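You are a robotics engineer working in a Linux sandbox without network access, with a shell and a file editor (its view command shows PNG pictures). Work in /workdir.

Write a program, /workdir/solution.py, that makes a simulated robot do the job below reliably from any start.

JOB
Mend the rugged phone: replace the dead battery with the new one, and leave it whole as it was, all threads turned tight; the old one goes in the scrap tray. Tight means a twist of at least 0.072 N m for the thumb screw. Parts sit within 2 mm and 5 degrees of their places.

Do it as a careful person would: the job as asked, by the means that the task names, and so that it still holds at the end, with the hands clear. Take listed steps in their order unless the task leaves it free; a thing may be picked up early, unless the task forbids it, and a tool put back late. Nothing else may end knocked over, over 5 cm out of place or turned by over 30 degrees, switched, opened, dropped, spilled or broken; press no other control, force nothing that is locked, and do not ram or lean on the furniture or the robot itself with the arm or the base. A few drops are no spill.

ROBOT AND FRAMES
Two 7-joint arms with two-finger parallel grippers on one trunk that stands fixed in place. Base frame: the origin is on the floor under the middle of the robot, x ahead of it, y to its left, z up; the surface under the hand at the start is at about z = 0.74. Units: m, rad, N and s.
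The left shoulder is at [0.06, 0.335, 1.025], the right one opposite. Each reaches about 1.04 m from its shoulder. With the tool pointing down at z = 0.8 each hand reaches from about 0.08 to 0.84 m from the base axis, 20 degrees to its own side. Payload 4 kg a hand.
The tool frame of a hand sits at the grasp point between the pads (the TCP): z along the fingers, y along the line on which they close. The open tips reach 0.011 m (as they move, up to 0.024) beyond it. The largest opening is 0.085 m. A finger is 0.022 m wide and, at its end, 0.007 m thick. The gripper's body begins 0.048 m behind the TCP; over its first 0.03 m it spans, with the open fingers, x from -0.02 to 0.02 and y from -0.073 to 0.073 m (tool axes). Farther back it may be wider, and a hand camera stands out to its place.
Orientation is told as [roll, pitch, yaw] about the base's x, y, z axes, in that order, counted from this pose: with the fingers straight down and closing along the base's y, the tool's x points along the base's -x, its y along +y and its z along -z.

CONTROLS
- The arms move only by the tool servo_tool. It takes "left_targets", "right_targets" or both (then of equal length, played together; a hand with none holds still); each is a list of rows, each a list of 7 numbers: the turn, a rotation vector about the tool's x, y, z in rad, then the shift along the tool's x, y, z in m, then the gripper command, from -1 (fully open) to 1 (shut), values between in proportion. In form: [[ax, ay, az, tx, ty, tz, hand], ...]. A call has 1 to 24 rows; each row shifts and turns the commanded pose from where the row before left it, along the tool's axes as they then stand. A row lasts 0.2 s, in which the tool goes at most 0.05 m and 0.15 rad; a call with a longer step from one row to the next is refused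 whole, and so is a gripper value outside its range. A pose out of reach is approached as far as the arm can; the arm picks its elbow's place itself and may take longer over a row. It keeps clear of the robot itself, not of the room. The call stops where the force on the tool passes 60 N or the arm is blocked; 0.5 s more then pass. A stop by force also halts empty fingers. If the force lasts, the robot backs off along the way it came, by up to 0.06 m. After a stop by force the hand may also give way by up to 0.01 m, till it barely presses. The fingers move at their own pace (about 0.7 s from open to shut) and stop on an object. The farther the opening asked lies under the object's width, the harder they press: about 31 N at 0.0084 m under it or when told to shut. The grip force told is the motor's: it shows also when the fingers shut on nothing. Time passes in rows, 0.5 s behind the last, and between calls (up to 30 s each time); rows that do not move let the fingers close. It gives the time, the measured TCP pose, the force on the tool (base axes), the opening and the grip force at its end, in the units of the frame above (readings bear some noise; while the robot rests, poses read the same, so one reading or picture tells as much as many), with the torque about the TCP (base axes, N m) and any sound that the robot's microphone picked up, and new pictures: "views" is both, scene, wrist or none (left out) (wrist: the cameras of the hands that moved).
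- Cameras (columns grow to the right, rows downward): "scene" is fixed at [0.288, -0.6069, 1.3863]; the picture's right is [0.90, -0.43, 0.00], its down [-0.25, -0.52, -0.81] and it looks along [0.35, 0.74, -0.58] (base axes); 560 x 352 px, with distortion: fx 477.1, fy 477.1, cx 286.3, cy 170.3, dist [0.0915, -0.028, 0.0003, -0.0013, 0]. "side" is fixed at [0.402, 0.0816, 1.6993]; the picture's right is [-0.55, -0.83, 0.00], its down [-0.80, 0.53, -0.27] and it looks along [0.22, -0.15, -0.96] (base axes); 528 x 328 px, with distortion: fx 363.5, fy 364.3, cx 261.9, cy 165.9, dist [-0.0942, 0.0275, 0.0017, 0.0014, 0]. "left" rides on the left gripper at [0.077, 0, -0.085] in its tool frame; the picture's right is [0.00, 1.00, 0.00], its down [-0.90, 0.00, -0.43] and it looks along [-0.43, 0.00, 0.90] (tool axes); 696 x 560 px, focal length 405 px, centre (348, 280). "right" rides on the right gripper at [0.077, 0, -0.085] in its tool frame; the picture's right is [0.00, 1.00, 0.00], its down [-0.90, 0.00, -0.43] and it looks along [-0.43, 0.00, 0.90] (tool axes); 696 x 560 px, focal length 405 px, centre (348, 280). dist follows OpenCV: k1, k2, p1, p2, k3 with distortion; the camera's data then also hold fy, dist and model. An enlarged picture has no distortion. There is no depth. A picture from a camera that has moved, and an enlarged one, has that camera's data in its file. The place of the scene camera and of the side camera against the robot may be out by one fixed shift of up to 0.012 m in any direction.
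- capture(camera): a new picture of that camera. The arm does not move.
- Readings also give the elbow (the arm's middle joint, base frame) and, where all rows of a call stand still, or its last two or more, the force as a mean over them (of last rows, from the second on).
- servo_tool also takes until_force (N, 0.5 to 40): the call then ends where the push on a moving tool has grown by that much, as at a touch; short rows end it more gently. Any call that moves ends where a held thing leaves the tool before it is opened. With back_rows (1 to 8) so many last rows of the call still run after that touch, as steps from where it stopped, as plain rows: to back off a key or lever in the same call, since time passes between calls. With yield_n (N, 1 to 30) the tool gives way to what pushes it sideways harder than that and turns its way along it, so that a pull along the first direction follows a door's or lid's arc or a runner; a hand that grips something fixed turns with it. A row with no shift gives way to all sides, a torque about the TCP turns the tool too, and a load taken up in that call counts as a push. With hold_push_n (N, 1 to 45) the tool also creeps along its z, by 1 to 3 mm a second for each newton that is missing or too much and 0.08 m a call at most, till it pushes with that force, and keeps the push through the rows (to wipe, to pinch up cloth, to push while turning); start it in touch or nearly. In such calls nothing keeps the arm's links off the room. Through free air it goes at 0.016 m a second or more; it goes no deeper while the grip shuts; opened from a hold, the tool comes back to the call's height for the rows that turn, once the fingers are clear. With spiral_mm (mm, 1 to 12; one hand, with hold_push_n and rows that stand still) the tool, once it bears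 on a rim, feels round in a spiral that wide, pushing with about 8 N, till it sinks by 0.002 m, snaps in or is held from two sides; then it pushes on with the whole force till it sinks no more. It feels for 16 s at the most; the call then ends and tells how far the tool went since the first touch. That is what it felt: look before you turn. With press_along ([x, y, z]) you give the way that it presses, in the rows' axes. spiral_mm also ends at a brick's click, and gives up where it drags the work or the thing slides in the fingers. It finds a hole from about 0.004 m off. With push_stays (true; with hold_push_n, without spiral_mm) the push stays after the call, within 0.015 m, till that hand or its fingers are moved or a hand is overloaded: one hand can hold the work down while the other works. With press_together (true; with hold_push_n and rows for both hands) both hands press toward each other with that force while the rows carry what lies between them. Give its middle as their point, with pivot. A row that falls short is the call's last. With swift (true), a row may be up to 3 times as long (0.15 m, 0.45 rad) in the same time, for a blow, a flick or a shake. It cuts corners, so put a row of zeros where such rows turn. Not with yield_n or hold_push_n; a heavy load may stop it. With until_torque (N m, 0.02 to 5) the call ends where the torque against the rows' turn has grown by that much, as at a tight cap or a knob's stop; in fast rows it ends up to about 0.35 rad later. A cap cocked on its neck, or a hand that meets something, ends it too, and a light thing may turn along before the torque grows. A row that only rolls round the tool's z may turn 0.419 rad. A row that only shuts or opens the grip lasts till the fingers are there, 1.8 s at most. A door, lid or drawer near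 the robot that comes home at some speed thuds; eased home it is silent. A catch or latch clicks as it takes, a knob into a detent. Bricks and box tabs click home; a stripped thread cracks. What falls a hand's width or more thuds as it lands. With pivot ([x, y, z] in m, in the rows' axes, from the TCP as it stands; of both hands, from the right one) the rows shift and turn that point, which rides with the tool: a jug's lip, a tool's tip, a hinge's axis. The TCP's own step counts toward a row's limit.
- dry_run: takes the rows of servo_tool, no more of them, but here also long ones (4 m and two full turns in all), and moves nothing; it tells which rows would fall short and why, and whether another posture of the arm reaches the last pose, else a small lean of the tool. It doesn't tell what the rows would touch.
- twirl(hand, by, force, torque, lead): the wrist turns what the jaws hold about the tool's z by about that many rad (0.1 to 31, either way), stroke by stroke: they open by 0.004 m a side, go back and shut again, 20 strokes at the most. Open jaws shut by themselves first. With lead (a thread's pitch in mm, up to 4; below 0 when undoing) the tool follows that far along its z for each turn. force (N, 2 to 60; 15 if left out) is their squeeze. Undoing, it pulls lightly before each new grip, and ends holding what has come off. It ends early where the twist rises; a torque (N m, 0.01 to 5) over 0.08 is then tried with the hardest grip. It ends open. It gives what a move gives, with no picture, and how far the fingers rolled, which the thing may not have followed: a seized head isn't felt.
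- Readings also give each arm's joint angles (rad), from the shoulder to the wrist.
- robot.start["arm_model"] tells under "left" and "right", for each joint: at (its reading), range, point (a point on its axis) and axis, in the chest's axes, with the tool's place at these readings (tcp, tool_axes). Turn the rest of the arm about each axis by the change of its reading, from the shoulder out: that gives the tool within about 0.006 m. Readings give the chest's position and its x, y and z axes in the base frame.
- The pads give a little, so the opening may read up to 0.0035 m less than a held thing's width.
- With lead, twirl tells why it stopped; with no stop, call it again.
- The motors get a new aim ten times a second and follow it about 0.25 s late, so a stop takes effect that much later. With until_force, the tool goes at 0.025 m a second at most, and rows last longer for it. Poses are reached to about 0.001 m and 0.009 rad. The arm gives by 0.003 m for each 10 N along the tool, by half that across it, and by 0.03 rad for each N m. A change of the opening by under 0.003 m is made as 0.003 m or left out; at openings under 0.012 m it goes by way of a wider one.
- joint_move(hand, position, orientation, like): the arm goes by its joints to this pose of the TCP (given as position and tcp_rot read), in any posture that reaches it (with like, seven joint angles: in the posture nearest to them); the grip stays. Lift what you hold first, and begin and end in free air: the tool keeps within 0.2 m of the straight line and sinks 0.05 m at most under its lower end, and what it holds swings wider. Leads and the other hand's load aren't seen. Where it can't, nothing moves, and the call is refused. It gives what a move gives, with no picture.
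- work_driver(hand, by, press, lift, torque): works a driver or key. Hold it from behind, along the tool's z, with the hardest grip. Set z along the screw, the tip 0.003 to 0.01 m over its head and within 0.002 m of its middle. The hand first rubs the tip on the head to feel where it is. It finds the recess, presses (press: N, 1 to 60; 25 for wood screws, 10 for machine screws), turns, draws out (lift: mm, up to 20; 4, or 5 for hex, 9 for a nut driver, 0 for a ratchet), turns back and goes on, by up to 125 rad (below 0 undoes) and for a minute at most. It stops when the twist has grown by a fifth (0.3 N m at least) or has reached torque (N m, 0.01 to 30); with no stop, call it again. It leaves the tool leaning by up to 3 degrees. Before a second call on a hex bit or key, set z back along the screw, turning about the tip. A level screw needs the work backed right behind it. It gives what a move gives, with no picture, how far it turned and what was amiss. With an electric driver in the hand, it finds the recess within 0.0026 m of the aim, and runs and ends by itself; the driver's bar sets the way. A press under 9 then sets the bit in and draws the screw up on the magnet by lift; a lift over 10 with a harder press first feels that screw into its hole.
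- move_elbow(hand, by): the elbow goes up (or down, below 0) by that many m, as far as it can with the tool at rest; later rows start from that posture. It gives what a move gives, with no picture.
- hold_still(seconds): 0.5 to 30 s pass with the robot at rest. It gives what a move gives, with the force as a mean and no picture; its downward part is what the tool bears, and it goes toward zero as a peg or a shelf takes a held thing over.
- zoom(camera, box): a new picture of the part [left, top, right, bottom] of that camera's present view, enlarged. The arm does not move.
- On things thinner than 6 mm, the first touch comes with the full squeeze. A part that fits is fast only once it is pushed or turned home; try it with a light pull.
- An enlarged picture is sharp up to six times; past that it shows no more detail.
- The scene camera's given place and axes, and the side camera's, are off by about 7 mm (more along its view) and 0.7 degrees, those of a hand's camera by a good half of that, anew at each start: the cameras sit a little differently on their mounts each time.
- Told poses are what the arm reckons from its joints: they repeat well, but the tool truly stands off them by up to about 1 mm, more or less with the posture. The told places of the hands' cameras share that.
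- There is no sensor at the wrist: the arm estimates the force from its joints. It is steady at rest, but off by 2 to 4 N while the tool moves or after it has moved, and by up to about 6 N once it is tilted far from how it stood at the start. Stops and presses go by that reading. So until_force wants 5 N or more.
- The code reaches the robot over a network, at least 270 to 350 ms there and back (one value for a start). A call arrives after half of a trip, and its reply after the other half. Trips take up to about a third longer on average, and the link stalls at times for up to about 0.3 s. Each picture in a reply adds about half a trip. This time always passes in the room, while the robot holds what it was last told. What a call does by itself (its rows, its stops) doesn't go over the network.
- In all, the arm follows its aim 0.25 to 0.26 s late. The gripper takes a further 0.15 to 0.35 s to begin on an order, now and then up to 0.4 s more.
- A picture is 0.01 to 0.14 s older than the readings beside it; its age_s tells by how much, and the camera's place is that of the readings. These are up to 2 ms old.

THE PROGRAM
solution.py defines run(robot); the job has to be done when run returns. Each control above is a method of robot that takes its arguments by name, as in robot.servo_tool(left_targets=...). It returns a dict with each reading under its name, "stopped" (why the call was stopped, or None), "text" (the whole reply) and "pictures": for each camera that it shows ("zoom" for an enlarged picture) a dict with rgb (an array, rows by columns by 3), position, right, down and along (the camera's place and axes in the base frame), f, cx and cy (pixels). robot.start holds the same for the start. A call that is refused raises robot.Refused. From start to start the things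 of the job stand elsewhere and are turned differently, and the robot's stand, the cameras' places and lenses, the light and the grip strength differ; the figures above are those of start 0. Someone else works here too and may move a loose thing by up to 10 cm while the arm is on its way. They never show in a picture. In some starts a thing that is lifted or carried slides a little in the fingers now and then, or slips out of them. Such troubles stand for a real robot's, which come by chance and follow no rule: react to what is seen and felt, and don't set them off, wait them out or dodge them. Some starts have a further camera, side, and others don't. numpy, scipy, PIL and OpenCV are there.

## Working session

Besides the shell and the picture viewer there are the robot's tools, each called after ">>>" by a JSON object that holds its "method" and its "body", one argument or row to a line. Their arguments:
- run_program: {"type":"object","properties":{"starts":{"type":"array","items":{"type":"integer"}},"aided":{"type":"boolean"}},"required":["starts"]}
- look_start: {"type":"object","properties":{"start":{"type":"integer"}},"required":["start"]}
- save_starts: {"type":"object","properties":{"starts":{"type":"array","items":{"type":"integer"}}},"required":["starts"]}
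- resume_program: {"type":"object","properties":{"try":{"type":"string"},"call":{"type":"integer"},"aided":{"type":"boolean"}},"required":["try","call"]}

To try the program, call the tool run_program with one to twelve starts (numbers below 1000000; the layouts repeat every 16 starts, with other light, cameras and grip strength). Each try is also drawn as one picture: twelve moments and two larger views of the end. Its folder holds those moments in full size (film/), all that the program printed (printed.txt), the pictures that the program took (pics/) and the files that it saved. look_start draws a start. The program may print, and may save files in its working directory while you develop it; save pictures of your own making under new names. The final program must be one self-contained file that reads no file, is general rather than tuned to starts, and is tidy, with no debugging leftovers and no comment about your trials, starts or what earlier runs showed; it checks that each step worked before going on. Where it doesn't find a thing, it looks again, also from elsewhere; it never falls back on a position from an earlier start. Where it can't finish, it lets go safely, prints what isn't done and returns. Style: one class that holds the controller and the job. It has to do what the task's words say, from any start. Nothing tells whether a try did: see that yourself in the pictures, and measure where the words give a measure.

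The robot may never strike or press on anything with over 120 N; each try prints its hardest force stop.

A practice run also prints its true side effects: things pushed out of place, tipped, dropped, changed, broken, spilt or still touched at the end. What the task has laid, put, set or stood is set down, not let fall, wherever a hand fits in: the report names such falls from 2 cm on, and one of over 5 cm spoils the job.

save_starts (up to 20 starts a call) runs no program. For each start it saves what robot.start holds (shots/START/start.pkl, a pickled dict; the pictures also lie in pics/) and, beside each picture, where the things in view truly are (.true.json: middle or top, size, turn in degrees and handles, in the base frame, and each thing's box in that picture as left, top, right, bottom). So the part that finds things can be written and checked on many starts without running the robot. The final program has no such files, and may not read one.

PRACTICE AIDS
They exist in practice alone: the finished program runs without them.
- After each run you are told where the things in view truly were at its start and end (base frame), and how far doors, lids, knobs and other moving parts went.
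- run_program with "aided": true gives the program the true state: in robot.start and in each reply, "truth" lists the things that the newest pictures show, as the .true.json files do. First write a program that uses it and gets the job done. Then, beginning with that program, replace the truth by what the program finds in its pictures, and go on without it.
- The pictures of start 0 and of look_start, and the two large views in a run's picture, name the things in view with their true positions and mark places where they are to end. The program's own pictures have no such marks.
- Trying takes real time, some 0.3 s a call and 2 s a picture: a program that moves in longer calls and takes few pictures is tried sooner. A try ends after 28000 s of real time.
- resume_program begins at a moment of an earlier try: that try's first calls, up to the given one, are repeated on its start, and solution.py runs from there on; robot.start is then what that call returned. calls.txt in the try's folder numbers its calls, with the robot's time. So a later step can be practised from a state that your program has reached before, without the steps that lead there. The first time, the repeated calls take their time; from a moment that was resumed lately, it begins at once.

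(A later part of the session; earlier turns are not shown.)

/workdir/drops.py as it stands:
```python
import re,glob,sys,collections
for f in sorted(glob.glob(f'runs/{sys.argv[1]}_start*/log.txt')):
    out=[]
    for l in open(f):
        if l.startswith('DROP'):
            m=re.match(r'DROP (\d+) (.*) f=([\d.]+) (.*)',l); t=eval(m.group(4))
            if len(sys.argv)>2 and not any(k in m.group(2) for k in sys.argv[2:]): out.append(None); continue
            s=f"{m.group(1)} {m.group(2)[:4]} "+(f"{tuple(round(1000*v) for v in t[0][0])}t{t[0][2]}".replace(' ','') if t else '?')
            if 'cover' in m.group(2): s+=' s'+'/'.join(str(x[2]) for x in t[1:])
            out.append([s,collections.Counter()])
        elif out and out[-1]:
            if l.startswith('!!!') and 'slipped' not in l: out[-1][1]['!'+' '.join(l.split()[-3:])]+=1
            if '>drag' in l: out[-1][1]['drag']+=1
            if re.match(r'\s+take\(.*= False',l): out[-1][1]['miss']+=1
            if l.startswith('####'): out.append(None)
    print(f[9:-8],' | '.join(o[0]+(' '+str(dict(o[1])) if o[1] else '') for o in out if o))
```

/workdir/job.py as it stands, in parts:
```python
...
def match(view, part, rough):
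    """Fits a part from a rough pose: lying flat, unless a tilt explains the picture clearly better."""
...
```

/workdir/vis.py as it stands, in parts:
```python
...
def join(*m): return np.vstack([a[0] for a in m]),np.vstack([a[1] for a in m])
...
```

>>> {"method": "run_program", "body": {
  "starts": [209,16,2,3,4,8,9,27,22,28,15,29],
  "aided": true
}}

```text
start 209: the program ran to its end; ended at 870 s after 349 calls; force stops 0; side effects: none; picture: runs/080_start209/film.png
truly, at the start (base frame, m): new battery middle [0.627, -0.193, 0.747], turned -125.0 degrees; back cover middle [0.619, -0.02, 0.769], turned -90.0 degrees; thumb screw middle [0.56, -0.02, 0.775], turned -90.0 degrees; thumb screw middle [0.678, -0.02, 0.775], turned -90.0 degrees; fix scrap top [0.618, 0.17, 0.744], turned -90.0 degrees; rugged phone middle [0.628, -0.02, 0.762], turned -90.0 degrees; scrap tray middle [0.618, 0.17, 0.755], turned -90.0 degrees; leaflet middle [0.846, -0.05, 0.873], turned -84.0 degrees
truly, at the end (base frame, m): new battery middle [0.612, -0.02, 0.76], turned -91.0 degrees; back cover middle [0.62, -0.02, 0.769], turned -90.0 degrees; thumb screw middle [0.56, -0.02, 0.778], turned 17.0 degrees; thumb screw middle [0.678, -0.02, 0.778], turned 25.0 degrees; dead battery middle [0.623, 0.173, 0.747], turned -138.0 degrees; fix scrap top [0.618, 0.17, 0.744], turned -90.0 degrees; rugged phone middle [0.628, -0.02, 0.762], turned -90.0 degrees; scrap tray middle [0.618, 0.17, 0.755], turned -90.0 degrees
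ALL DONE

start 16: the program ran to its end; ended at 1640 s after 825 calls; force stops 0; side effects: none; picture: runs/080_start16/film.png
truly, at the start (base frame, m): new battery middle [0.683, -0.166, 0.747], turned -86.0 degrees; back cover middle [0.669, -0.02, 0.769], turned -90.0 degrees; thumb screw middle [0.61, -0.02, 0.775], turned -90.0 degrees; thumb screw middle [0.728, -0.02, 0.775], turned -90.0 degrees; fix scrap top [0.516, -0.033, 0.744], turned -90.0 degrees; scrap tray middle [0.516, -0.033, 0.755], turned -90.0 degrees; rugged phone middle [0.678, -0.02, 0.762], turned -90.0 degrees
truly, at the end (base frame, m): 
FAILED put in the connector

start 2: the program ran to its end; ended at 826 s after 348 calls; force stops 0; side effects: none; picture: runs/080_start2/film.png
truly, at the start (base frame, m): new battery middle [0.735, -0.181, 0.747], turned -58.0 degrees; back cover middle [0.669, 0.03, 0.769], turned -90.0 degrees; thumb screw middle [0.61, 0.03, 0.775], turned -90.0 degrees; thumb screw middle [0.728, 0.03, 0.775], turned -90.0 degrees; fix scrap top [0.668, 0.22, 0.744], turned -90.0 degrees; scrap tray middle [0.668, 0.22, 0.755], turned -90.0 degrees; rugged phone middle [0.678, 0.03, 0.762], turned -90.0 degrees
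truly, at the end (base frame, m): new battery middle [0.662, 0.03, 0.76], turned -90.0 degrees; back cover middle [0.67, 0.03, 0.769], turned -90.0 degrees; thumb screw middle [0.611, 0.029, 0.778], turned 17.0 degrees; thumb screw middle [0.729, 0.029, 0.778], turned 32.0 degrees; dead battery middle [0.676, 0.224, 0.747], turned -138.0 degrees; fix scrap top [0.668, 0.22, 0.744], turned -90.0 degrees; rugged phone middle [0.679, 0.029, 0.762], turned -90.0 degrees; scrap tray middle [0.668, 0.22, 0.755], turned -90.0 degrees
ALL DONE

start 3: the program ran to its end; ended at 1296 s after 593 calls; force stops 0; side effects: none; picture: runs/080_start3/film.png
truly, at the start (base frame, m): new battery middle [0.663, -0.331, 0.747], turned -57.0 degrees; back cover middle [0.619, -0.12, 0.769], turned -90.0 degrees; thumb screw middle [0.56, -0.12, 0.775], turned -90.0 degrees; thumb screw middle [0.678, -0.12, 0.775], turned -90.0 degrees; fix scrap top [0.618, 0.07, 0.744], turned -90.0 degrees; scrap tray middle [0.618, 0.07, 0.755], turned -90.0 degrees; rugged phone middle [0.628, -0.12, 0.762], turned -90.0 degrees; leaflet middle [0.87, 0.005, 0.873], turned -90.0 degrees
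truly, at the end (base frame, m): new battery middle [0.611, -0.119, 0.76], turned -90.0 degrees; back cover middle [0.549, -0.192, 0.753], turned -90.0 degrees; battery connector middle [0.647, -0.119, 0.765], turned -90.0 degrees; battery bracket middle [0.607, -0.119, 0.767], turned -90.0 degrees; thumb screw middle [0.49, -0.195, 0.758], turned 16.0 degrees; thumb screw middle [0.608, -0.195, 0.759], turned 15.0 degrees; dead battery middle [0.622, 0.072, 0.747], turned -90.0 degrees; fix scrap top [0.618, 0.07, 0.744], turned -90.0 degrees; rugged phone middle [0.628, -0.119, 0.762], turned -90.0 degrees; scrap tray middle [0.618, 0.07, 0.755], turned -90.0 degrees
FAILED put in the cover

start 4: the program ran to its end; ended at 1173 s after 517 calls; force stops 0; side effects: none; picture: runs/080_start4/film.png
truly, at the start (base frame, m): new battery middle [0.747, -0.286, 0.747], turned -65.0 degrees; back cover middle [0.719, -0.07, 0.769], turned -90.0 degrees; thumb screw middle [0.66, -0.07, 0.775], turned -90.0 degrees; thumb screw middle [0.778, -0.07, 0.775], turned -90.0 degrees; fix scrap top [0.718, 0.12, 0.744], turned -90.0 degrees; rugged phone middle [0.728, -0.07, 0.762], turned -90.0 degrees; scrap tray middle [0.718, 0.12, 0.755], turned -90.0 degrees
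truly, at the end (base frame, m): new battery middle [0.711, -0.07, 0.76], turned -90.0 degrees; back cover middle [0.545, -0.233, 0.745], turned -90.0 degrees; battery connector middle [0.747, -0.07, 0.765], turned -90.0 degrees; battery bracket middle [0.7, -0.151, 0.751], turned -90.0 degrees; thumb screw middle [0.486, -0.234, 0.751], turned 29.0 degrees; thumb screw middle [0.604, -0.234, 0.751], turned 23.0 degrees; dead battery middle [0.726, 0.126, 0.747], turned -145.0 degrees; fix scrap top [0.718, 0.12, 0.744], turned -90.0 degrees; rugged phone middle [0.728, -0.07, 0.762], turned -90.0 degrees
FAILED put in the bracket

start 8: the program ran to its end; ended at 832 s after 352 calls; force stops 0; side effects: none; picture: runs/080_start8/film.png
truly, at the start (base frame, m): new battery middle [0.589, -0.229, 0.753], turned -102.0 degrees; back cover middle [0.619, -0.07, 0.769], turned -90.0 degrees; thumb screw middle [0.56, -0.07, 0.775], turned -90.0 degrees; thumb screw middle [0.678, -0.07, 0.775], turned -90.0 degrees; fix scrap top [0.618, 0.12, 0.744], turned -90.0 degrees; rugged phone middle [0.628, -0.07, 0.762], turned -90.0 degrees; scrap tray middle [0.618, 0.12, 0.755], turned -90.0 degrees
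truly, at the end (base frame, m): new battery middle [0.61, -0.07, 0.76], turned -90.0 degrees; back cover middle [0.619, -0.069, 0.769], turned -90.0 degrees; thumb screw middle [0.559, -0.07, 0.778], turned 26.0 degrees; thumb screw middle [0.677, -0.07, 0.778], turned 26.0 degrees; dead battery middle [0.623, 0.122, 0.747], turned -90.0 degrees; fix scrap top [0.618, 0.12, 0.744], turned -90.0 degrees; rugged phone middle [0.627, -0.07, 0.762], turned -90.0 degrees; scrap tray middle [0.618, 0.12, 0.755], turned -90.0 degrees
ALL DONE

start 9: the program ran to its end; ended at 1387 s after 601 calls; force stops 0; side effects: none; picture: runs/080_start9/film.png
truly, at the start (base frame, m): new battery middle [0.627, -0.174, 0.747], turned -84.0 degrees; back cover middle [0.619, 0.03, 0.769], turned -90.0 degrees; thumb screw middle [0.56, 0.03, 0.775], turned -90.0 degrees; thumb screw middle [0.678, 0.03, 0.775], turned -90.0 degrees; fix scrap top [0.618, 0.22, 0.744], turned -90.0 degrees; scrap tray middle [0.618, 0.22, 0.755], turned -90.0 degrees; rugged phone middle [0.628, 0.03, 0.762], turned -90.0 degrees
truly, at the end (base frame, m): new battery middle [0.611, 0.03, 0.76], turned -90.0 degrees; back cover middle [0.537, -0.042, 0.753], turned -90.0 degrees; battery connector middle [0.647, 0.03, 0.765], turned -90.0 degrees; battery bracket middle [0.607, 0.03, 0.767], turned -90.0 degrees; thumb screw middle [0.478, -0.045, 0.758], turned 15.0 degrees; thumb screw middle [0.596, -0.045, 0.759], turned 13.0 degrees; dead battery middle [0.624, 0.223, 0.747], turned -135.0 degrees; fix scrap top [0.618, 0.22, 0.744], turned -90.0 degrees; rugged phone middle [0.628, 0.03, 0.762], turned -90.0 degrees; scrap tray middle [0.618, 0.22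, 0.755], turned -90.0 degrees
FAILED put in the cover

start 27: the program crashed; ended at 788 s after 330 calls; force stops 0; side effects: fix phone is still touched; fix bridge is still touched; picture: runs/080_start27/film.png
truly, at the start (base frame, m): new battery middle [0.767, -0.273, 0.747], turned -122.0 degrees; back cover middle [0.719, -0.07, 0.769], turned -90.0 degrees; thumb screw middle [0.66, -0.07, 0.775], turned -90.0 degrees; thumb screw middle [0.778, -0.07, 0.775], turned -90.0 degrees; fix scrap top [0.718, 0.12, 0.744], turned -90.0 degrees; scrap tray middle [0.718, 0.12, 0.755], turned -90.0 degrees; rugged phone middle [0.728, -0.07, 0.762], turned -90.0 degrees
truly, at the end (base frame, m): new battery middle [0.71, -0.07, 0.761], turned -90.0 degrees; back cover middle [0.574, -0.218, 0.745], turned -88.0 degrees; battery connector middle [0.737, -0.057, 0.767], turned -89.0 degrees; battery bracket middle [0.697, -0.304, 0.747], turned -90.0 degrees; thumb screw middle [0.515, -0.219, 0.751], turned 32.0 degrees; thumb screw middle [0.633, -0.215, 0.753], turned 26.0 degrees; dead battery middle [0.728, 0.125, 0.747], turned -145.0 degrees; fix scrap top [0.718, 0.12, 0.744], turned -90.0 degrees; rugged phone middle [0.728, -0.07, 0.762], turned -90.0 degrees; scrap tray middle [0.718, 0.12, 0.755], turned -90.0 degrees; leaflet middle [0.977, 0.031, 0.873], turned -92.0 degrees
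 "/workdir/chaos.py", line 32, in full
    if not m.attempt(*st[1:]): print('FAILED',st[0]); break
           ~~~~~~~~~^^^^^^^^^
  File "/workdir/job.py", line 1127, in attempt
    step(*arguments)
    ~~~~^^^^^^^^^^^^
  File "/workdir/harness.py", line 38, in g
    r=f(*a,**k)
  File "solution.py", line 12, in install
    plain(m,part)
    ~~~~~^^^^^^^^
  File "/workdir/job.py", line 1104, in install
    self.fetch(part)
    ~~~~~~~~~~^^^^^^
  File "/workdir/harness.py", line 38, in g
    r=f(*a,**k)
  File "/workdir/job.py", line 875, in fetch
    self.shift(part)
    ~~~~~~~~~~^^^^^^
  File "/workdir/harness.py", line 38, in g
    r=f(*a,**k)
  File "/workdir/job.py", line 857, in shift
    if not any(self.take(part, self.find(part), turn, aside) for aside in (0, 0.008, -0.008) for turn in turns):
           ~~~^^^^^^^^^^^^^^^^^^^^^^^^^^^^^^^^^^^^^^^^^^^^^^^^^^^^^^^^^^^^^^^^^^^^^^^^^^^^^^^^^^^^^^^^^^^^^^^^^
  File "/workdir/job.py", line 857, in <genexpr>
    if not any(self.take(part, self.find(part), turn, aside) for aside in (0, 0.008, -0.008) for turn in turns):
               ~~~~~~~~~^^^^^^^^^^^^^^^^^^^^^^^^^^^^^^^^^^^^
  File "/workdir/harness.py", line 38, in g
    r=f(*a,**k)
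  File "/workdir/job.py", line 777, in take
    self.lift(part, pose, grasp)
    ~~~~~~~~~^^^^^^^^^^^^^^^^^^^
  File "/workdir/harness.py", line 38, in g
    r=f(*a,**k)
  File "/workdir/job.py", line 788, in lift
    self.held[0, 3] += self.load_offset() or 0.0
                       ~~~~~~~~~~~~~~~~^^
  File "/workdir/harness.py", line 38, in g
    r=f(*a,**k)
  File "/workdir/job.py", line 740, in load_offset
    return slide_along(self.picture(), self.load.marks, hand @ self.held, hand[:3, 0])
  File "/workdir/job.py", line 410, in slide_along
    inner, outer = (sample(soft, project(view, points + side * direction)) for side in (-0.0004, 0.0004))
    ^^^^^^^^^^^^
  File "/workdir/job.py", line 410, in <genexpr>
    inner, outer = (sample(soft, project(view, points + side * direction)) for side in (-0.0004, 0.0004))
                    ~~~~~~^^^^^^^^^^^^^^^^^^^^^^^^^^^^^^^^^^^^^^^^^^^^^^^^
  File "/workdir/job.py", line 210, in sample
    return cv2.remap(image, pixels[..., 0], pixels[..., 1], cv2.INTER_LINEAR, borderValue=outside)
           ~~~~~~~~~^^^^^^^^^^^^^^^^^^^^^^^^^^^^^^^^^^^^^^^^^^^^^^^^^^^^^^^^^^^^^^^^^^^^^^^^^^^^^^
cv2.error: OpenCV(4.12.0) /io/opencv/modules/imgproc/src/imgwarp.cpp:1703: error: (-215:Assertion failed) !_map1.empty() in function 'remap'

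start 22: the program ran to its end; ended at 785 s after 341 calls; force stops 0; side effects: none; picture: runs/080_start22/film.png
truly, at the start (base frame, m): new battery middle [0.654, -0.189, 0.747], turned -86.0 degrees; back cover middle [0.619, -0.02, 0.769], turned -90.0 degrees; thumb screw middle [0.56, -0.02, 0.775], turned -90.0 degrees; thumb screw middle [0.678, -0.02, 0.775], turned -90.0 degrees; fix scrap top [0.618, 0.17, 0.744], turned -90.0 degrees; scrap tray middle [0.618, 0.17, 0.755], turned -90.0 degrees; rugged phone middle [0.628, -0.02, 0.762], turned -90.0 degrees
truly, at the end (base frame, m): new battery middle [0.611, -0.02, 0.76], turned -90.0 degrees; back cover middle [0.619, -0.02, 0.769], turned -90.0 degrees; thumb screw middle [0.56, -0.02, 0.778], turned 21.0 degrees; thumb screw middle [0.678, -0.02, 0.778], turned 27.0 degrees; dead battery middle [0.623, 0.173, 0.747], turned -137.0 degrees; fix scrap top [0.618, 0.17, 0.744], turned -90.0 degrees; rugged phone middle [0.628, -0.02, 0.762], turned -90.0 degrees; scrap tray middle [0.618, 0.17, 0.755], turned -90.0 degrees
ALL DONE

start 28: the program ran to its end; ended at 1220 s after 564 calls; force stops 0; side effects: fix phone tipped; fix phone was pushed out of place; picture: runs/080_start28/film.png
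truly, at the start (base frame, m): new battery middle [0.638, -0.173, 0.747], turned -113.0 degrees; back cover middle [0.619, -0.02, 0.769], turned -90.0 degrees; thumb screw middle [0.56, -0.02, 0.775], turned -90.0 degrees; thumb screw middle [0.678, -0.02, 0.775], turned -90.0 degrees; fix scrap top [0.618, 0.17, 0.744], turned -90.0 degrees; scrap tray middle [0.618, 0.17, 0.755], turned -90.0 degrees; rugged phone middle [0.628, -0.02, 0.762], turned -90.0 degrees; leaflet middle [0.863, -0.026, 0.873], turned -86.0 degrees
truly, at the end (base frame, m): new battery middle [0.442, -0.198, 0.78], turned -180.0 degrees; back cover middle [0.459, -0.149, 0.752], turned 78.0 degrees; battery connector middle [0.469, -0.19, 0.747], turned -117.0 degrees; battery bracket middle [0.44, -0.19, 0.781], turned -180.0 degrees; thumb screw middle [0.401, -0.137, 0.749], turned 127.0 degrees; thumb screw middle [0.534, -0.167, 0.752], turned 151.0 degrees; dead battery middle [0.622, 0.171, 0.747], turned -138.0 degrees; fix scrap top [0.618, 0.17, 0.744], turned -90.0 degrees; rugged phone middle [0.458, -0.204, 0.781], turned -180.0 degrees; scrap tray middle [0.618, 0.17, 0.755], turned -90.0 degrees
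FAILED put in the cover

start 15: the program ran to its end; ended at 851 s after 361 calls; force stops 0; side effects: none; picture: runs/080_start15/film.png
truly, at the start (base frame, m): new battery middle [0.664, -0.176, 0.747], turned -92.0 degrees; back cover middle [0.669, 0.03, 0.769], turned -90.0 degrees; thumb screw middle [0.61, 0.03, 0.775], turned -90.0 degrees; thumb screw middle [0.728, 0.03, 0.775], turned -90.0 degrees; fix scrap top [0.668, 0.22, 0.744], turned -90.0 degrees; scrap tray middle [0.668, 0.22, 0.755], turned -90.0 degrees; rugged phone middle [0.678, 0.03, 0.762], turned -90.0 degrees
truly, at the end (base frame, m): new battery middle [0.662, 0.029, 0.76], turned -90.0 degrees; back cover middle [0.67, 0.03, 0.769], turned -90.0 degrees; thumb screw middle [0.611, 0.03, 0.778], turned 28.0 degrees; thumb screw middle [0.729, 0.03, 0.778], turned 29.0 degrees; dead battery middle [0.676, 0.227, 0.747], turned -138.0 degrees; fix scrap top [0.668, 0.22, 0.744], turned -90.0 degrees; rugged phone middle [0.679, 0.03, 0.762], turned -90.0 degrees; scrap tray middle [0.668, 0.22, 0.755], turned -90.0 degrees
ALL DONE

start 29: the program ran to its end; ended at 1187 s after 529 calls; force stops 0; side effects: none; picture: runs/080_start29/film.png
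truly, at the start (base frame, m): new battery middle [0.677, -0.19, 0.747], turned -76.0 degrees; back cover middle [0.669, -0.02, 0.769], turned -90.0 degrees; thumb screw middle [0.61, -0.02, 0.775], turned -90.0 degrees; thumb screw middle [0.728, -0.02, 0.775], turned -90.0 degrees; fix scrap top [0.668, 0.17, 0.744], turned -90.0 degrees; rugged phone middle [0.678, -0.02, 0.762], turned -90.0 degrees; scrap tray middle [0.668, 0.17, 0.755], turned -90.0 degrees; leaflet middle [0.901, -0.064, 0.873], turned -82.0 degrees
truly, at the end (base frame, m): new battery middle [0.661, -0.02, 0.76], turned -90.0 degrees; back cover middle [0.669, -0.02, 0.769], turned -90.0 degrees; thumb screw middle [0.611, -0.02, 0.778], turned 24.0 degrees; thumb screw middle [0.729, -0.02, 0.778], turned 18.0 degrees; dead battery middle [0.675, 0.174, 0.747], turned -140.0 degrees; fix scrap top [0.668, 0.17, 0.744], turned -90.0 degrees; rugged phone middle [0.679, -0.02, 0.762], turned -90.0 degrees; scrap tray middle [0.668, 0.17, 0.755], turned -90.0 degrees
ALL DONE
```

```bash
cd /workdir; python3 drops.py 080; for s in 3 9; do echo == $s; awk '/#### STEP 11/,0' runs/080_start$s/log.txt | grep -v '^      \[\|^  >' | cut -c1-190 | head -24; done
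```

```text
start15 153 brac (-15,-6,0)t8 | 199 conn (17,-274,-22)t0 | 309 brac (39,-199,-23)t0
start16 150 brac (-3,-21,2)t12 | 197 conn (-21,-239,-22)t0 | 250 new  (7,-78,-20)t18 | 309 conn (-5,-133,-22)t180 {'!in the fingers.': 3, 'miss': 1, '!into its place.': 3}
start2 
start209 121 brac (-8,-86,-18)t9 | 298 brac (-24,0,4)t0
start22 197 new  (-9,-12,-1)t23 | 256 conn (-21,-217,-22)t0 | 298 brac (-26,-1,3)t0
start27 177 conn (29,-4,-2)t6 {'miss': 2} | 304 conn (18,6,-4)t12 {'miss': 1}
start28 144 conn (32,-8,-2)t158 {'miss': 2} | 226 new  (5,-153,-23)t0 | 337 brac (13,-133,-23)t0
start29 150 brac (0,-98,-24)t8 | 176 conn (18,-100,-19)t12 | 290 conn (35,9,-3)t44 {'miss': 15, 'drag': 2, '!not be gripped.': 2}
start3 144 conn (7,-130,-21)t0 | 220 conn (36,-6,-1)t10
start4 177 conn (-16,-162,-22)t0 | 230 new  (10,-174,-17)t15 | 292 conn (9,-76,-26)t0 {'miss': 2} | 371 brac (-21,-84,-19)t10 {'!in the fingers.': 7}
start8 140 brac (13,-224,-22)t0 | 274 conn (58,-193,-21)t0
start9 165 conn (18,-115,-22)t0 | 294 brac (-47,-271,-23)t0
== 3
#### STEP 11 put in the cover 688.7
MOVED cover (0.5577,-0.1903,0.7591)y-3.6t22.7 (0.6191,-0.2353,0.7591)y10.4t0.0
    measure_phone(-3.1416) = view
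    sightings(view, cover, (0.6191,-0.2353,0.7591)y10.4t0.0, 0.0500) = [] cpu2.0
    recognise(view, cover, (0.6191,-0.2353,0.7591)y10.4t0.0, 0.0500) = [0.0000, None] cpu2.0
    sightings(view, cover, (0.6191,-0.2353,0.7546)y0.2t0.0, 0.2000) = [[0.9530, (0.5567,-0.1899,0.7593)y-3.7t22.2]] cpu3.5
    sightings(view, cover, (0.6181,-0.1191,0.7732)y0.2t0.0, 0.1200) = [[0.9530, (0.5567,-0.1899,0.7593)y-3.6t22.2]] cpu2.3
    sightings(view, cover, (0.5567,-0.1899,0.7593)y-3.7t22.2, 0.0500) = [[0.9305, (0.5576,-0.1902,0.7591)y-3.7t22.8]] cpu1.4
    recognise(view, cover, (0.5567,-0.1899,0.7593)y-3.7t22.2, 0.0500) = [0.9305, (0.5576,-0.1902,0.7591)y-3.7t22.8] cpu1.4
    seek(cover, [ 0.6191 -0.2353  0.7591]) = (0.5576,-0.1902,0.7591)y-3.7t22.8
    find(cover) = (0.5576,-0.1902,0.7591)y-3.7t22.8
    free_spots(view, [ 0.4498 -0.2832  0.7397], 0.1700, 0.7397, [0.1600, 0.1100], tab) = [[ 0.4438 -0.2832  0.7397], [ 0.4058 -0.1892  0.7397], [ 0.3958 -0.3772  0.7397]] cpu0.2
    sightings(view, cover, (0.5576,-0.1902,0.7591)y-3.7t22.8, 0.0500) = [[0.9267, (0.5577,-0.1899,0.7596)y-3.5t22.8]] cpu0.5
    recognise(view, cover, (0.5576,-0.1902,0.7591)y-3.7t22.8, 0.0500) = [0.9267, (0.5577,-0.1899,0.7596)y-3.5t22.8] cpu0.5
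    measure(cover, (0.5576,-0.1902,0.7591)y-3.7t22.8) = (0.5577,-0.1899,0.7596)y-3.5t22.8
    find(cover) = (0.5577,-0.1899,0.7596)y-3.5t22.8
    touch([ 0.5584 -0.1829  0.7429], [-0.0352 -0.3859  0.9219]) = 0.0113
    take(cover, (0.5577,-0.1899,0.7596)y-3.5t22.8, -3.1416, 0) = False
    sightings(view, cover, (0.5577,-0.1899,0.7596)y-3.5t22.8, 0.0500) = [[0.9474, (0.5579,-0.1901,0.7596)y-3.6t22.8]] cpu1.0
    recognise(view, cover, (0.5577,-0.1899,0.7596)y-3.5t22.8, 0.0500) = [0.9474, (0.5579,-0.1901,0.7596)y-3.6t22.8] cpu1.0
    measure(cover, (0.5577,-0.1899,0.7596)y-3.5t22.8) = (0.5579,-0.1901,0.7596)y-3.6t22.8
    find(cover) = (0.5579,-0.1901,0.7596)y-3.6t22.8
    touch([ 0.5505 -0.1827  0.7428], [-0.0356 -0.3861  0.9218]) = 0.0087
    take(cover, (0.5579,-0.1901,0.7596)y-3.6t22.8, -3.1416, 0.0080) = False
== 9
#### STEP 11 put in the cover 781.4
MOVED cover (0.4462,-0.1371,0.7507)y-0.1t1.0 (0.3867,-0.0852,0.7507)y-31.2t0.0
    measure_phone(-3.1416) = view
    sightings(view, cover, (0.3867,-0.0852,0.7507)y-31.2t0.0, 0.0500) = [[0.6353, (0.4465,-0.1372,0.7509)y-0.3t0.0]] cpu2.3
    recognise(view, cover, (0.3867,-0.0852,0.7507)y-31.2t0.0, 0.0500) = [0.6353, (0.4465,-0.1372,0.7509)y-0.3t0.0] cpu2.3
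    sightings(view, cover, (0.3867,-0.0852,0.7550)y0.0t0.0, 0.2000) = [[0.9286, (0.4471,-0.1374,0.7501)y-0.2t0.0]] cpu1.8
    sightings(view, cover, (0.6186,0.0297,0.7736)y0.0t0.0, 0.1200) = [[0.9286, (0.4471,-0.1374,0.7501)y-0.2t0.0]] cpu1.5
    sightings(view, cover, (0.4471,-0.1374,0.7501)y-0.2t0.0, 0.0500) = [[0.9530, (0.4464,-0.1375,0.7507)y-0.2t0.0]] cpu0.3
    recognise(view, cover, (0.4471,-0.1374,0.7501)y-0.2t0.0, 0.0500) = [0.9530, (0.4464,-0.1375,0.7507)y-0.2t0.0] cpu0.3
    seek(cover, [ 0.3867 -0.0852  0.7507]) = (0.4464,-0.1375,0.7507)y-0.2t0.0
    find(cover) = (0.4464,-0.1375,0.7507)y-0.2t0.0
    touch([ 0.4464 -0.1375  0.7326], [ 0. -0.  1.]) = 0.0003
    load_offset() = 0.0001
    pull() = True
    take(cover, (0.4464,-0.1375,0.7507)y-0.2t0.0, -3.1416) = True
!!! Trouble: the cover slipped out of the fingers.
    sightings(view, cover, (0.6186,0.0297,0.7749)y0.0t0.0, 0.0500) = [[0.6635, (0.5488,-0.0358,0.7640)y-3.2t21.4]] cpu1.6
    recognise(view, cover, (0.6186,0.0297,0.7749)y0.0t0.0, 0.0500) = [0.6635, (0.5488,-0.0358,0.7640)y-3.2t21.4] cpu1.6
    sightings(view, cover, (0.5812,-0.0058,0.7550)y0.0t0.0, 0.2000) = [[0.9549, (0.5442,-0.0397,0.7597)y-4.3t22.2]] cpu2.1
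    sightings(view, cover, (0.6186,0.0297,0.7736)y0.0t0.0, 0.1200) = [[0.9549, (0.5442,-0.0397,0.7598)y-4.3t22.2]] cpu1.7
    sightings(view, cover, (0.5442,-0.0397,0.7597)y-4.3t22.2, 0.0500) = [[0.9248, (0.5449,-0.0394,0.7590)y-4.2t22.6]] cpu0.8
    recognise(view, cover, (0.5442,-0.0397,0.7597)y-4.3t22.2, 0.0500) = [0.9248, (0.5449,-0.0394,0.7590)y-4.2t22.6] cpu0.8
    seek(cover, [ 0.5812 -0.0058     nan]) = (0.5449,-0.0394,0.7590)y-4.2t22.6
    find(cover) = (0.5449,-0.0394,0.7590)y-4.2t22.6
```

```bash
cd /workdir; for s in 28; do echo == $s; awk '/#### STEP 11/,0' runs/080_start$s/log.txt | grep -v '^  >\|sightings\|recognise' | cut -c1-190 | head -60; done; echo == 4;  awk '/DROP 371/,0' runs/080_start4/log.txt | grep -v '^      \[\|^  >\|sightings' | cut -c1-190 | head -30
```

```text
== 28
#### STEP 11 put in the cover 827.6
MOVED cover (0.4447,-0.1881,0.7511)y0.2t0.2 (0.3837,-0.1549,0.7511)y-27.9t0.0
      [366] r7  t=830.6 p=[0.6147, -0.0197, 0.8346] e=[ 0.5  0.2 -0.1] r=[0.002, -0.005, -3.14] F=[0.2, -1.3, -1.1] Tz=-0.15 w=0.0853 g=0.1   
      [367] capture
    measure_phone(-3.1416) = view
      [368] r9  t=833.7 p=[0.379, -0.1525, 0.8167] e=[ 0.  -0.1  0.6] r=[0.002, -0.002, 2.656] F=[-1.7, -2.2, -0.9] Tz=-0.11 w=0.0853 g=0.1   
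      [369] capture
      [370] r14  t=840.8 p=[0.319, -0.1624, 0.9601] e=[ 1.1 -0.4  0.9] r=[-0.002, 0.004, 0.108] F=[-0.7, -0.1, 0.1] Tz=-0.2 w=0.0853 g=0.0   
      [371] capture
      [372] r11  t=847.6 p=[0.4395, -0.1881, 0.8147] e=[ 0.2  0.1 -0.6] r=[-0.002, -0.004, -3.133] F=[-0.1, 0.3, -1.0] Tz=-0.02 w=0.0853 g=0.1   
      [373] capture
    seek(cover, [ 0.3837 -0.1549  0.7511]) = (0.4449,-0.1883,0.7510)y0.1t0.0
    find(cover) = (0.4449,-0.1883,0.7510)y0.1t0.0
      [374] r6  t=850.2 p=[0.4443, -0.1887, 0.7923] e=[-0.6 -0.4 -0.2] r=[-0.002, -0.004, -3.14] F=[-1.9, -0.4, 0.2] Tz=-0.12 w=0.0671 g=0.0   
      [375] r5 {'until_force': 8} t=852.0 p=[0.4448, -0.1881, 0.7748] e=[-0.1  0.2  0.1] r=[-0.002, -0.004, -3.14] F=[-0.2, -0.8, 0.6] Tz=0.05 w=0.0671 g=0.0   
      [376] r15 {'until_force': 6} t=855.5 p=[0.4447, -0.1878, 0.7572] e=[-0.2  0.5  9.4] r=[0.0, -0.004, -3.14] F=[-0.8, -0.6, 1.3] Tz=0.01 w=0.0671 g=0.4  row 13 (right hand): FORCE; the c
    touch([ 0.4449 -0.1883  0.7329], [0. 0. 1.]) = 0.0003
      [377] r6  t=857.5 p=[0.4449, -0.1885, 0.7657] e=[-0.1 -0.2 -0.1] r=[-0.002, -0.004, -3.14] F=[1.3, 0.1, 0.8] Tz=-0.29 w=0.0671 g=0.1   
      [378] r1  t=859.0 p=[0.4448, -0.1885, 0.7657] e=[-0.2 -0.2 -0.1] r=[0.0, -0.004, -3.14] F=[1.3, 0.2, 0.8] Tz=-0.29 w=0.058 g=32.8   
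      [379] capture
    load_offset() = 0.0005
      [380] r6  t=861.5 p=[0.4449, -0.188, 0.7737] e=[-0.1  0.3 -0.1] r=[-0.002, -0.004, -3.14] F=[-0.3, -0.4, -1.4] Tz=-0.23 w=0.058 g=32.5   
    pull() = True
    take(cover, (0.4449,-0.1883,0.7510)y0.1t0.0, -3.1416) = True
      [381] r12  t=864.7 p=[0.6191, -0.0195, 0.8021] e=[-0.8  0.5 -0.9] r=[-0.002, -0.004, -3.14] F=[0.6, -2.5, -2.7] Tz=-0.12 w=0.058 g=32.3   
      [382] r3  t=866.1 p=[0.6203, -0.0201, 0.7969] e=[ 0.4 -0.1 -0.8] r=[-0.002, -0.004, -3.14] F=[0.2, -1.4, -1.4] Tz=-0.07 w=0.058 g=32.8   
      [383] capture
    load_offset() = -0.0000
      [384] r10 {'until_force': 6} t=868.6 p=[0.6197, -0.0194, 0.792] e=[-0.1  0.6 11.6] r=[-0.002, -0.002, -3.14] F=[0.1, -1.1, 2.1] Tz=-0.05 w=0.058 g=33.2  row 6 (right hand): FORCE; the 
      [385] r7 {'until_force': 6} t=870.2 p=[0.6198, -0.0194, 0.7918] e=[-0.   0.6 11.4] r=[-0.002, 0.004, -3.142] F=[-0.2, -1.3, 1.6] Tz=-0.06 w=0.058 g=32.8  row 4 (right hand): FORCE; the
    touch([ 0.6198 -0.02    0.7654]) = 0.0024
      [386] r3  t=871.7 p=[0.6194, -0.0209, 0.7957] e=[-0.4 -0.3 -2. ] r=[0.0, -0.004, 3.142] F=[-0.5, -0.7, -4.0] Tz=-0.15 w=0.058 g=32.3   
      [387] r10 {'until_force': 6} t=873.9 p=[0.6203, -0.0204, 0.7919] e=[ 0.5  0.2 11.5] r=[-0.002, 0.0, -3.142] F=[-0.7, -0.7, -1.3] Tz=0.09 w=0.058 g=32.8  row 7 (right hand): FORCE; the 
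      [388] r7 {'until_force': 6} t=875.5 p=[0.6203, -0.0205, 0.7919] e=[ 0.5  0.1 11.5] r=[0.0, 0.0, -3.142] F=[-0.9, -0.7, -1.3] Tz=0.06 w=0.058 g=32.8  row 4 (right hand): FORCE; the comm
    touch([ 0.6198 -0.0206  0.7654]) = 0.0025
      [389] r3  t=876.9 p=[0.619, -0.0191, 0.7963] e=[-0.9  0.2 -1.4] r=[0.0, -0.003, -3.142] F=[-1.0, -2.3, -5.6] Tz=-0.24 w=0.058 g=32.6   
      [390] r10 {'until_force': 6} t=879.0 p=[0.6204, -0.0191, 0.7918] e=[ 0.6  0.3 11.4] r=[0.0, 0.0, -3.142] F=[-1.4, -0.8, -0.5] Tz=-0.13 w=0.058 g=32.4  row 7 (right hand): FORCE; the co
      [391] r7 {'until_force': 6} t=880.6 p=[0.6204, -0.0191, 0.7918] e=[ 0.6  0.2 11.4] r=[0.0, 0.0, -3.142] F=[-0.6, -0.4, -0.9] Tz=-0.13 w=0.058 g=32.5  row 4 (right hand): FORCE; the com
    touch([ 0.6198 -0.0193  0.7654]) = 0.0024
      [392] r3  t=882.0 p=[0.6191, -0.0203, 0.7961] e=[-0.1 -0.3 -1.6] r=[0.0, -0.004, -3.142] F=[0.5, 0.1, -4.5] Tz=-0.32 w=0.058 g=32.8   
      [393] capture
    load_offset() = -0.0000
      [394] r10 {'until_force': 6} t=884.7 p=[0.6202, -0.0192, 0.7919] e=[ 1.1  0.8 11.5] r=[0.0, 0.0, -3.141] F=[0.6, 0.4, 1.0] Tz=-0.11 w=0.058 g=32.7  row 7 (right hand): FORCE; the comma
      [395] r7 {'until_force': 6} t=886.5 p=[0.6198, -0.0197, 0.7916] e=[ 0.6  0.3 11.2] r=[-0.002, 0.005, -3.142] F=[0.4, 0.3, 0.7] Tz=-0.15 w=0.058 g=32.7  row 5 (right hand): FORCE; the c
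    touch([ 0.6192 -0.02    0.7654]) = 0.0022
      [396] r1  t=887.9 p=[0.6193, -0.0196, 0.7912] e=[ 0.1  0.4 -0.4] r=[0.003, -0.004, -3.142] F=[0.1, -0.1, -0.6] Tz=-0.11 w=0.066 g=0.0   
      [397] r5  t=889.7 p=[0.6194, -0.0198, 0.8038] e=[0.2 0.2 0.2] r=[0.003, -0.004, -3.142] F=[-1.8, -0.7, -0.8] Tz=-0.31 w=0.066 g=0.1   
      [398] r6  t=891.6 p=[0.6145, -0.0194, 0.8422] e=[ 0.3  0.3 -0. ] r=[0.003, -0.004, -3.142] F=[0.3, 1.1, -0.6] Tz=-0.18 w=0.0848 g=0.1   
      [399] capture
    measure(cover, (0.6196,-0.0197,0.7772)y-0.0t0.3) = (0.6199,-0.0194,0.7772)y0.1t0.3
    find(cover) = (0.6199,-0.0194,0.7772)y0.1t0.3
!!! Trouble: the cover does not sit in its place.
      [400] r1  t=893.3 p=[0.6144, -0.0194, 0.8421] e=[-0.1  0.  -0.1] r=[0.003, -0.004, -3.142] F=[0.3, 1.0, -0.7] Tz=-0.18 w=0.0848 g=0.1   
      [401] r5  t=895.1 p=[0.6142, -0.019, 0.8544] e=[-0.3  0.4  0.2] r=[0.003, -0.004, -3.14] F=[-0.1, 0.9, -1.4] Tz=-0.33 w=0.0848 g=0.0   
      [402] r4  t=896.7 p=[0.6144, -0.0192, 0.8425] e=[-0.1  0.2  0.3] r=[-0.005, 0.0, -3.142] F=[0.6, -1.0, -1.4] Tz=-0.24 w=0.0848 g=0.0   
      [403] capture
    measure(cover, (0.6199,-0.0194,0.7772)y0.1t0.3) = (0.6199,-0.0196,0.7772)y0.1t0.3
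    find(cover) = (0.6199,-0.0196,0.7772)y0.1t0.3
      [404] r4  t=899.0 p=[0.62, -0.0194, 0.7983] e=[ 0.1  0.2 -0.5] r=[-0.003, 0.0, -3.142] F=[0.5, -2.3, 0.9] Tz=-0.22 w=0.0668 g=0.1   
      [405] r15 {'until_force': 6} t=901.9 p=[0.6202, -0.0192, 0.7872] e=[ 0.3  0.3 15.3] r=[-0.003, 0.0, -3.142] F=[-0.6, -0.6, 2.9] Tz=-0.1 w=0.0668 g=0.1  row 10 (right hand): FORCE; the 
== 4
DROP 371 bracket f=0.47 [([-0.021, -0.084, -0.019], -90.0, 10)]
!!! Trouble: the bracket slipped out of the fingers.
    recognise(view, bracket, (0.7003,-0.1520,0.7462)y-4.4t0.0, 0.0500) = [0.5439, (0.6975,-0.1528,0.7518)y0.4t0.0] cpu1.8
    recognise(view, bracket, (0.8188,-0.1626,0.7791)y-1.3t19.0, 0.0500) = [0.3924, (0.8466,-0.1643,0.7598)y1.0t0.0] cpu4.6
    recognise(view, bracket, (0.6902,-0.1551,0.7646)y-5.5t0.0, 0.0500) = [1.0000, (0.6972,-0.1523,0.7534)y0.7t8.6] cpu2.1
    seek(bracket, [ 0.6983 -0.1537     nan]) = (0.6972,-0.1523,0.7534)y0.7t8.6
    find(bracket) = (0.6972,-0.1523,0.7534)y0.7t8.6
    measure_phone(-4.7124) = view
    recognise(view, bracket, (0.6972,-0.1523,0.7534)y0.7t8.6, 0.0500) = [0.5591, (0.6973,-0.1521,0.7515)y0.7t0.0] cpu1.9
    measure(bracket, (0.6972,-0.1523,0.7534)y0.7t8.6) = (0.6973,-0.1521,0.7515)y0.7t0.0
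    find(bracket) = (0.6973,-0.1521,0.7515)y0.7t0.0
    touch([ 0.6973 -0.1521  0.7463], [0. 0. 1.]) = -0.0060
    pull() = True
    take(bracket, (0.6973,-0.1521,0.7515)y0.7t0.0, -4.7124) = True
!!! Trouble: the bracket has slid in the fingers.
    touch([ 0.6973 -0.1524  0.7471]) = -0.0001
    measure_phone(-4.7124) = view
    measure(bracket, (0.6976,-0.1521,0.7514)y0.1t0.1) = (0.6977,-0.1520,0.7514)y0.1t0.1
    find(bracket) = (0.6977,-0.1520,0.7514)y0.1t0.1
    touch([ 0.6977 -0.152   0.7462], [0. 0. 1.]) = -0.0058
    pull() = True
    take(bracket, (0.6977,-0.1520,0.7514)y0.1t0.1, -4.7124) = True
!!! Trouble: the bracket has slid in the fingers.
    touch([ 0.6977 -0.1516  0.7474]) = 0.0002
    measure_phone(-4.7124) = view
    measure(bracket, (0.6982,-0.1520,0.7514)y-0.1t0.1) = (0.6983,-0.1525,0.7514)y0.1t0.1
    find(bracket) = (0.6983,-0.1525,0.7514)y0.1t0.1
    touch([ 0.6983 -0.1525  0.7462], [0. 0. 1.]) = -0.0061
    pull() = True
    take(bracket, (0.6983,-0.1525,0.7514)y0.1t0.1, -4.7124) = True
```

View /workdir/runs/080_start28/film.png

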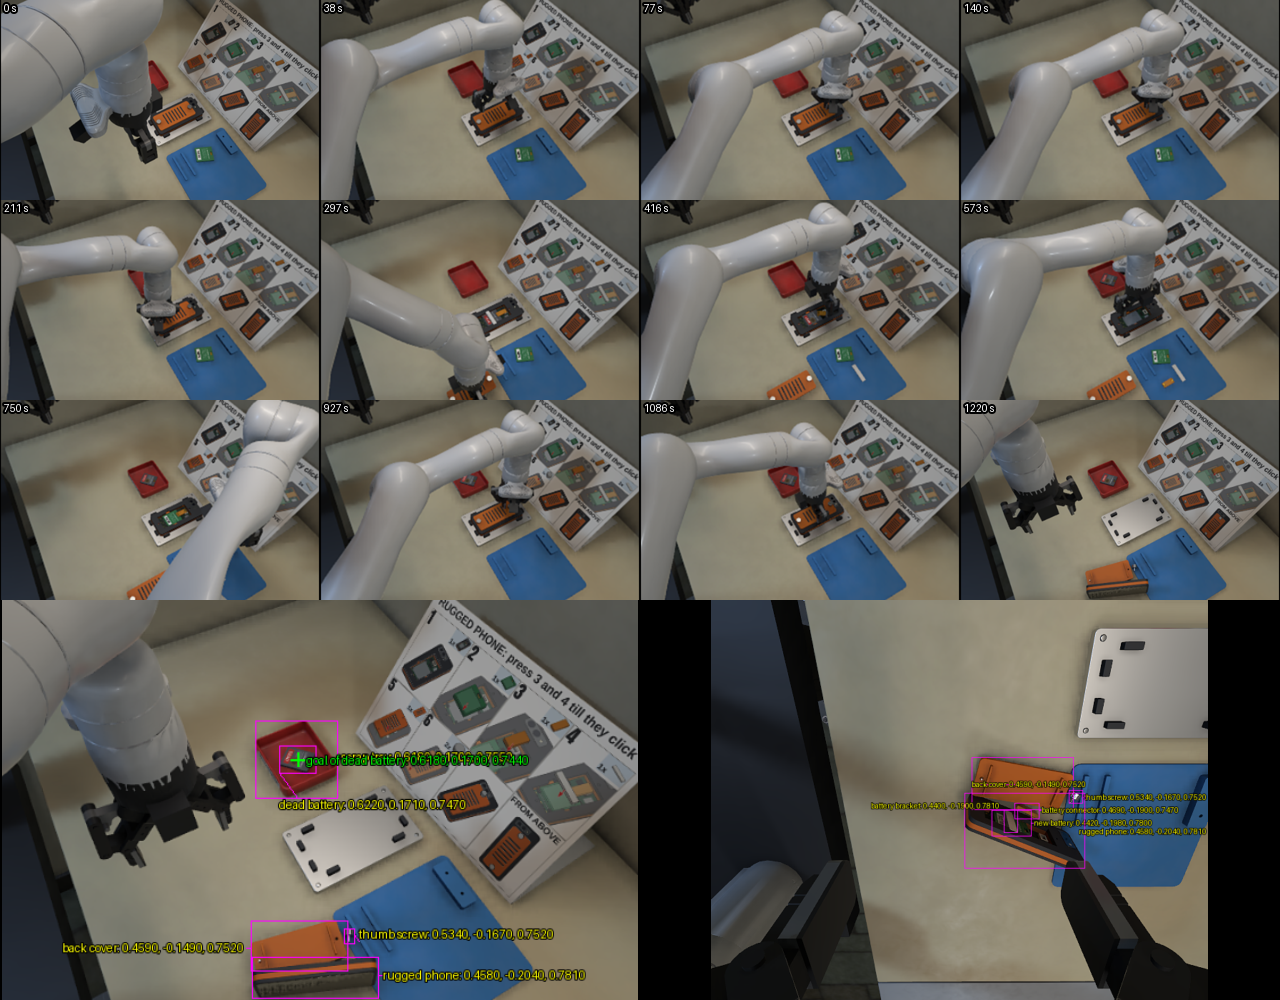

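```bash
cd /workdir; cat > slips.py <<'E'
import re,glob,collections,numpy as np
res=collections.defaultdict(list); n=0
for f in sorted(glob.glob('runs/0[4-8]*_start*/log.txt')):
    L=open(f).read().split('\n'); ph=None
    if any('#### STEP 11' in l for l in L) and any('#### STEP 4' in l for l in L): n+=1
    step=None
    for i,l in enumerate(L):
        m=re.match(r'#### STEP (\d+)',l)
        if m: step=m[1]
        m=re.search(r'>measure\(bracket, \(([-\d.]+),([-\d.]+),([-\d.]+)',l)
        if m and ph is None: ph=np.array(m.groups(),float)+[0.012,0,0]
        m=re.search(r'>measure\(cover, \(([-\d.]+),([-\d.]+),([-\d.]+)',l)
        if m and ph is None: ph=np.array(m.groups(),float)-[0,0,0.005]
        m=re.match(r'!!! Trouble: the (.*) slipped',l)
        if m and not any(x.startswith('DROP') for x in L[i-3:i]) and ph is not None:
            s=next((re.search(r'= \(([-\d.]+),([-\d.]+),([-\d.]+)\)y([-\d.]+)t([\d.]+)',x) for x in L[i:] if re.match(r'\s+find\('+m[1],x)),None)
            call=next((x for x in L[i::-1] if re.match(r'\s+\[\d+\] r',x)),''); row=re.search(r'\] r(\d+).*?(row \d+)',call)
            res[m[1]].append(f"{f[5:-8].replace('_start','/')} S{step} "+(f"{tuple(((np.array(s.groups()[:3],float)-ph)*1000).round().astype(int).tolist())}t{float(s[5]):.0f}".replace(' ','') if s else '?')+(f' {row[2]}/{row[1]}' if row else ''))
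print(n,'full runs')
for k,v in res.items(): print(k,len(v)); print('   '+' | '.join(v))
E
python3 slips.py; python3 drops.py '07*' conn | grep -o 't[0-9]*' | sort | uniq -c | sort -k2 | tr '\n' ' '; echo;  python3 drops.py '06*' conn | grep -o ')t[0-9]*' | sort | uniq -c | tr '\n' ' '; grep -n "DROP 309" -A40 runs/080_start16/log.txt | grep capture | head; grep -n "DROP 144" -A60 runs/080_start28/log.txt | grep capture | head
```

```text
84 full runs
dead battery 8
   044/18 S7 (-42,2,-4)t6 row 6/6 | 048/143 S7 (-8,0,-5)t0 row 5/12 | 048/143 S7 ? row 12/12 | 062/164 S7 ? row 2/2 | 067/182 S7 (4,125,7)t0 row 9/12 | 067/191 S7 ? row 12/12 | 069/206 S7 (-12,94,-23)t0 row 8/12 | 080/27 S7 (-8,-1,-6)t0 row 5/6
cover 18
   044/22 S11 (-174,-165,-19)t0 row 4/12 | 048/131 S11 (-168,-168,-19)t0 row 5/12 | 048/139 S11 (-159,-157,-19)t0 row 5/11 | 051/144 S11 (-42,-49,9)t3 row 9/12 | 051/149 S4 (0,0,5)t0 row 4/12 | 051/159 S11 (-105,-86,-16)t5 row 7/12 | 062/162 S4 (-177,-185,-19)t0 row 2/2 | 062/162 S11 (-36,-25,8)t4 row 9/12 | 073/0 S4 (-37,-40,8)t3 row 6/11 | 074/9 SNone (-108,-76,-13)t17 row 5/9 | 077/22 S4 (-175,-168,-19)t0 row 2/2 | 080/27 S4 (-145,-148,-19)t0 row 10/12 | 080/28 S11 (0,0,7)t2 row 7/8 | 080/28 S11 ? row 7/14 | 080/29 S11 (-175,-176,-19)t0 row 4/12 | 080/3 S4 (-61,-71,-10)t23 row 7/11 | 080/8 S4 (0,-4,9)t7 row 4/12 | 080/9 S11 (-74,-69,-11)t23 row 8/12
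new battery 20
   048/131 S8 (22,-80,-14)t10 row 8/11 | 048/139 S8 (42,-190,-18)t0 row 5/11 | 048/143 S8 (32,-157,-19)t0 row 6/6 | 048/143 S8 (14,-88,-20)t3 row 7/10 | 048/18 S8 (2,-1,2)t15 row 13/13 | 051/159 S8 (-9,-78,-17)t19 row 6/9 | 051/159 S8 (-5,0,-6)t0 row 5/6 | 062/161 S8 (-1,-169,-19)t0 row 4/10 | 062/170 S8 (18,-131,-19)t0 row 5/10 | 062/170 S8 (-9,-14,2)t20 row 7/9 | 062/170 S8 (18,-175,-19)t0 row 6/6 | 067/181 S8 (-1,-78,-17)t18 row 7/10 | 067/187 S8 (44,-199,-19)t0 row 5/11 | 067/189 S8 (4,-104,-19)t0 row 7/10 | 067/189 S8 (4,-104,-19)t0 row 6/6 | 069/196 S8 (-7,1,7)t0 row 11/11 | 069/199 S8 (37,-124,-19)t0 row 8/12 | 069/204 S8 (-17,0,-3)t6 row 9/9 | 073/0 S8 (-9,-80,-17)t18 row 4/4 | 080/28 S8 (8,-154,-18)t0 row 4/9
connector 4
   069/201 S6 (27,0,-1)t0 row 3/11 | 080/16 S9 (2,-130,-17)t0 row 7/11 | 080/28 S9 (25,-1,-1)t0 row 10/11 | 080/29 S9 (27,1,-1)t0 row 3/9
     46 t       4 t0       2 t1       1 t10       1 t13       1 t133       1 t143       1 t150       1 t159       1 t16       1 t17       1 t170       2 t180       1 t189       1 t195       1 t196       2 t2       3 t204       1 t206       3 t209       1 t22       1 t28       2 t3       2 t4       2 t5       2 t6       1 t7       3 t8       3 t9 
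716-      [313] capture
720-      [315] capture
727-      [317] capture
733-      [319] capture
334-      [151] capture
342-      [153] capture
348-      [155] capture
361-      [161] capture
374-      [167] capture
```

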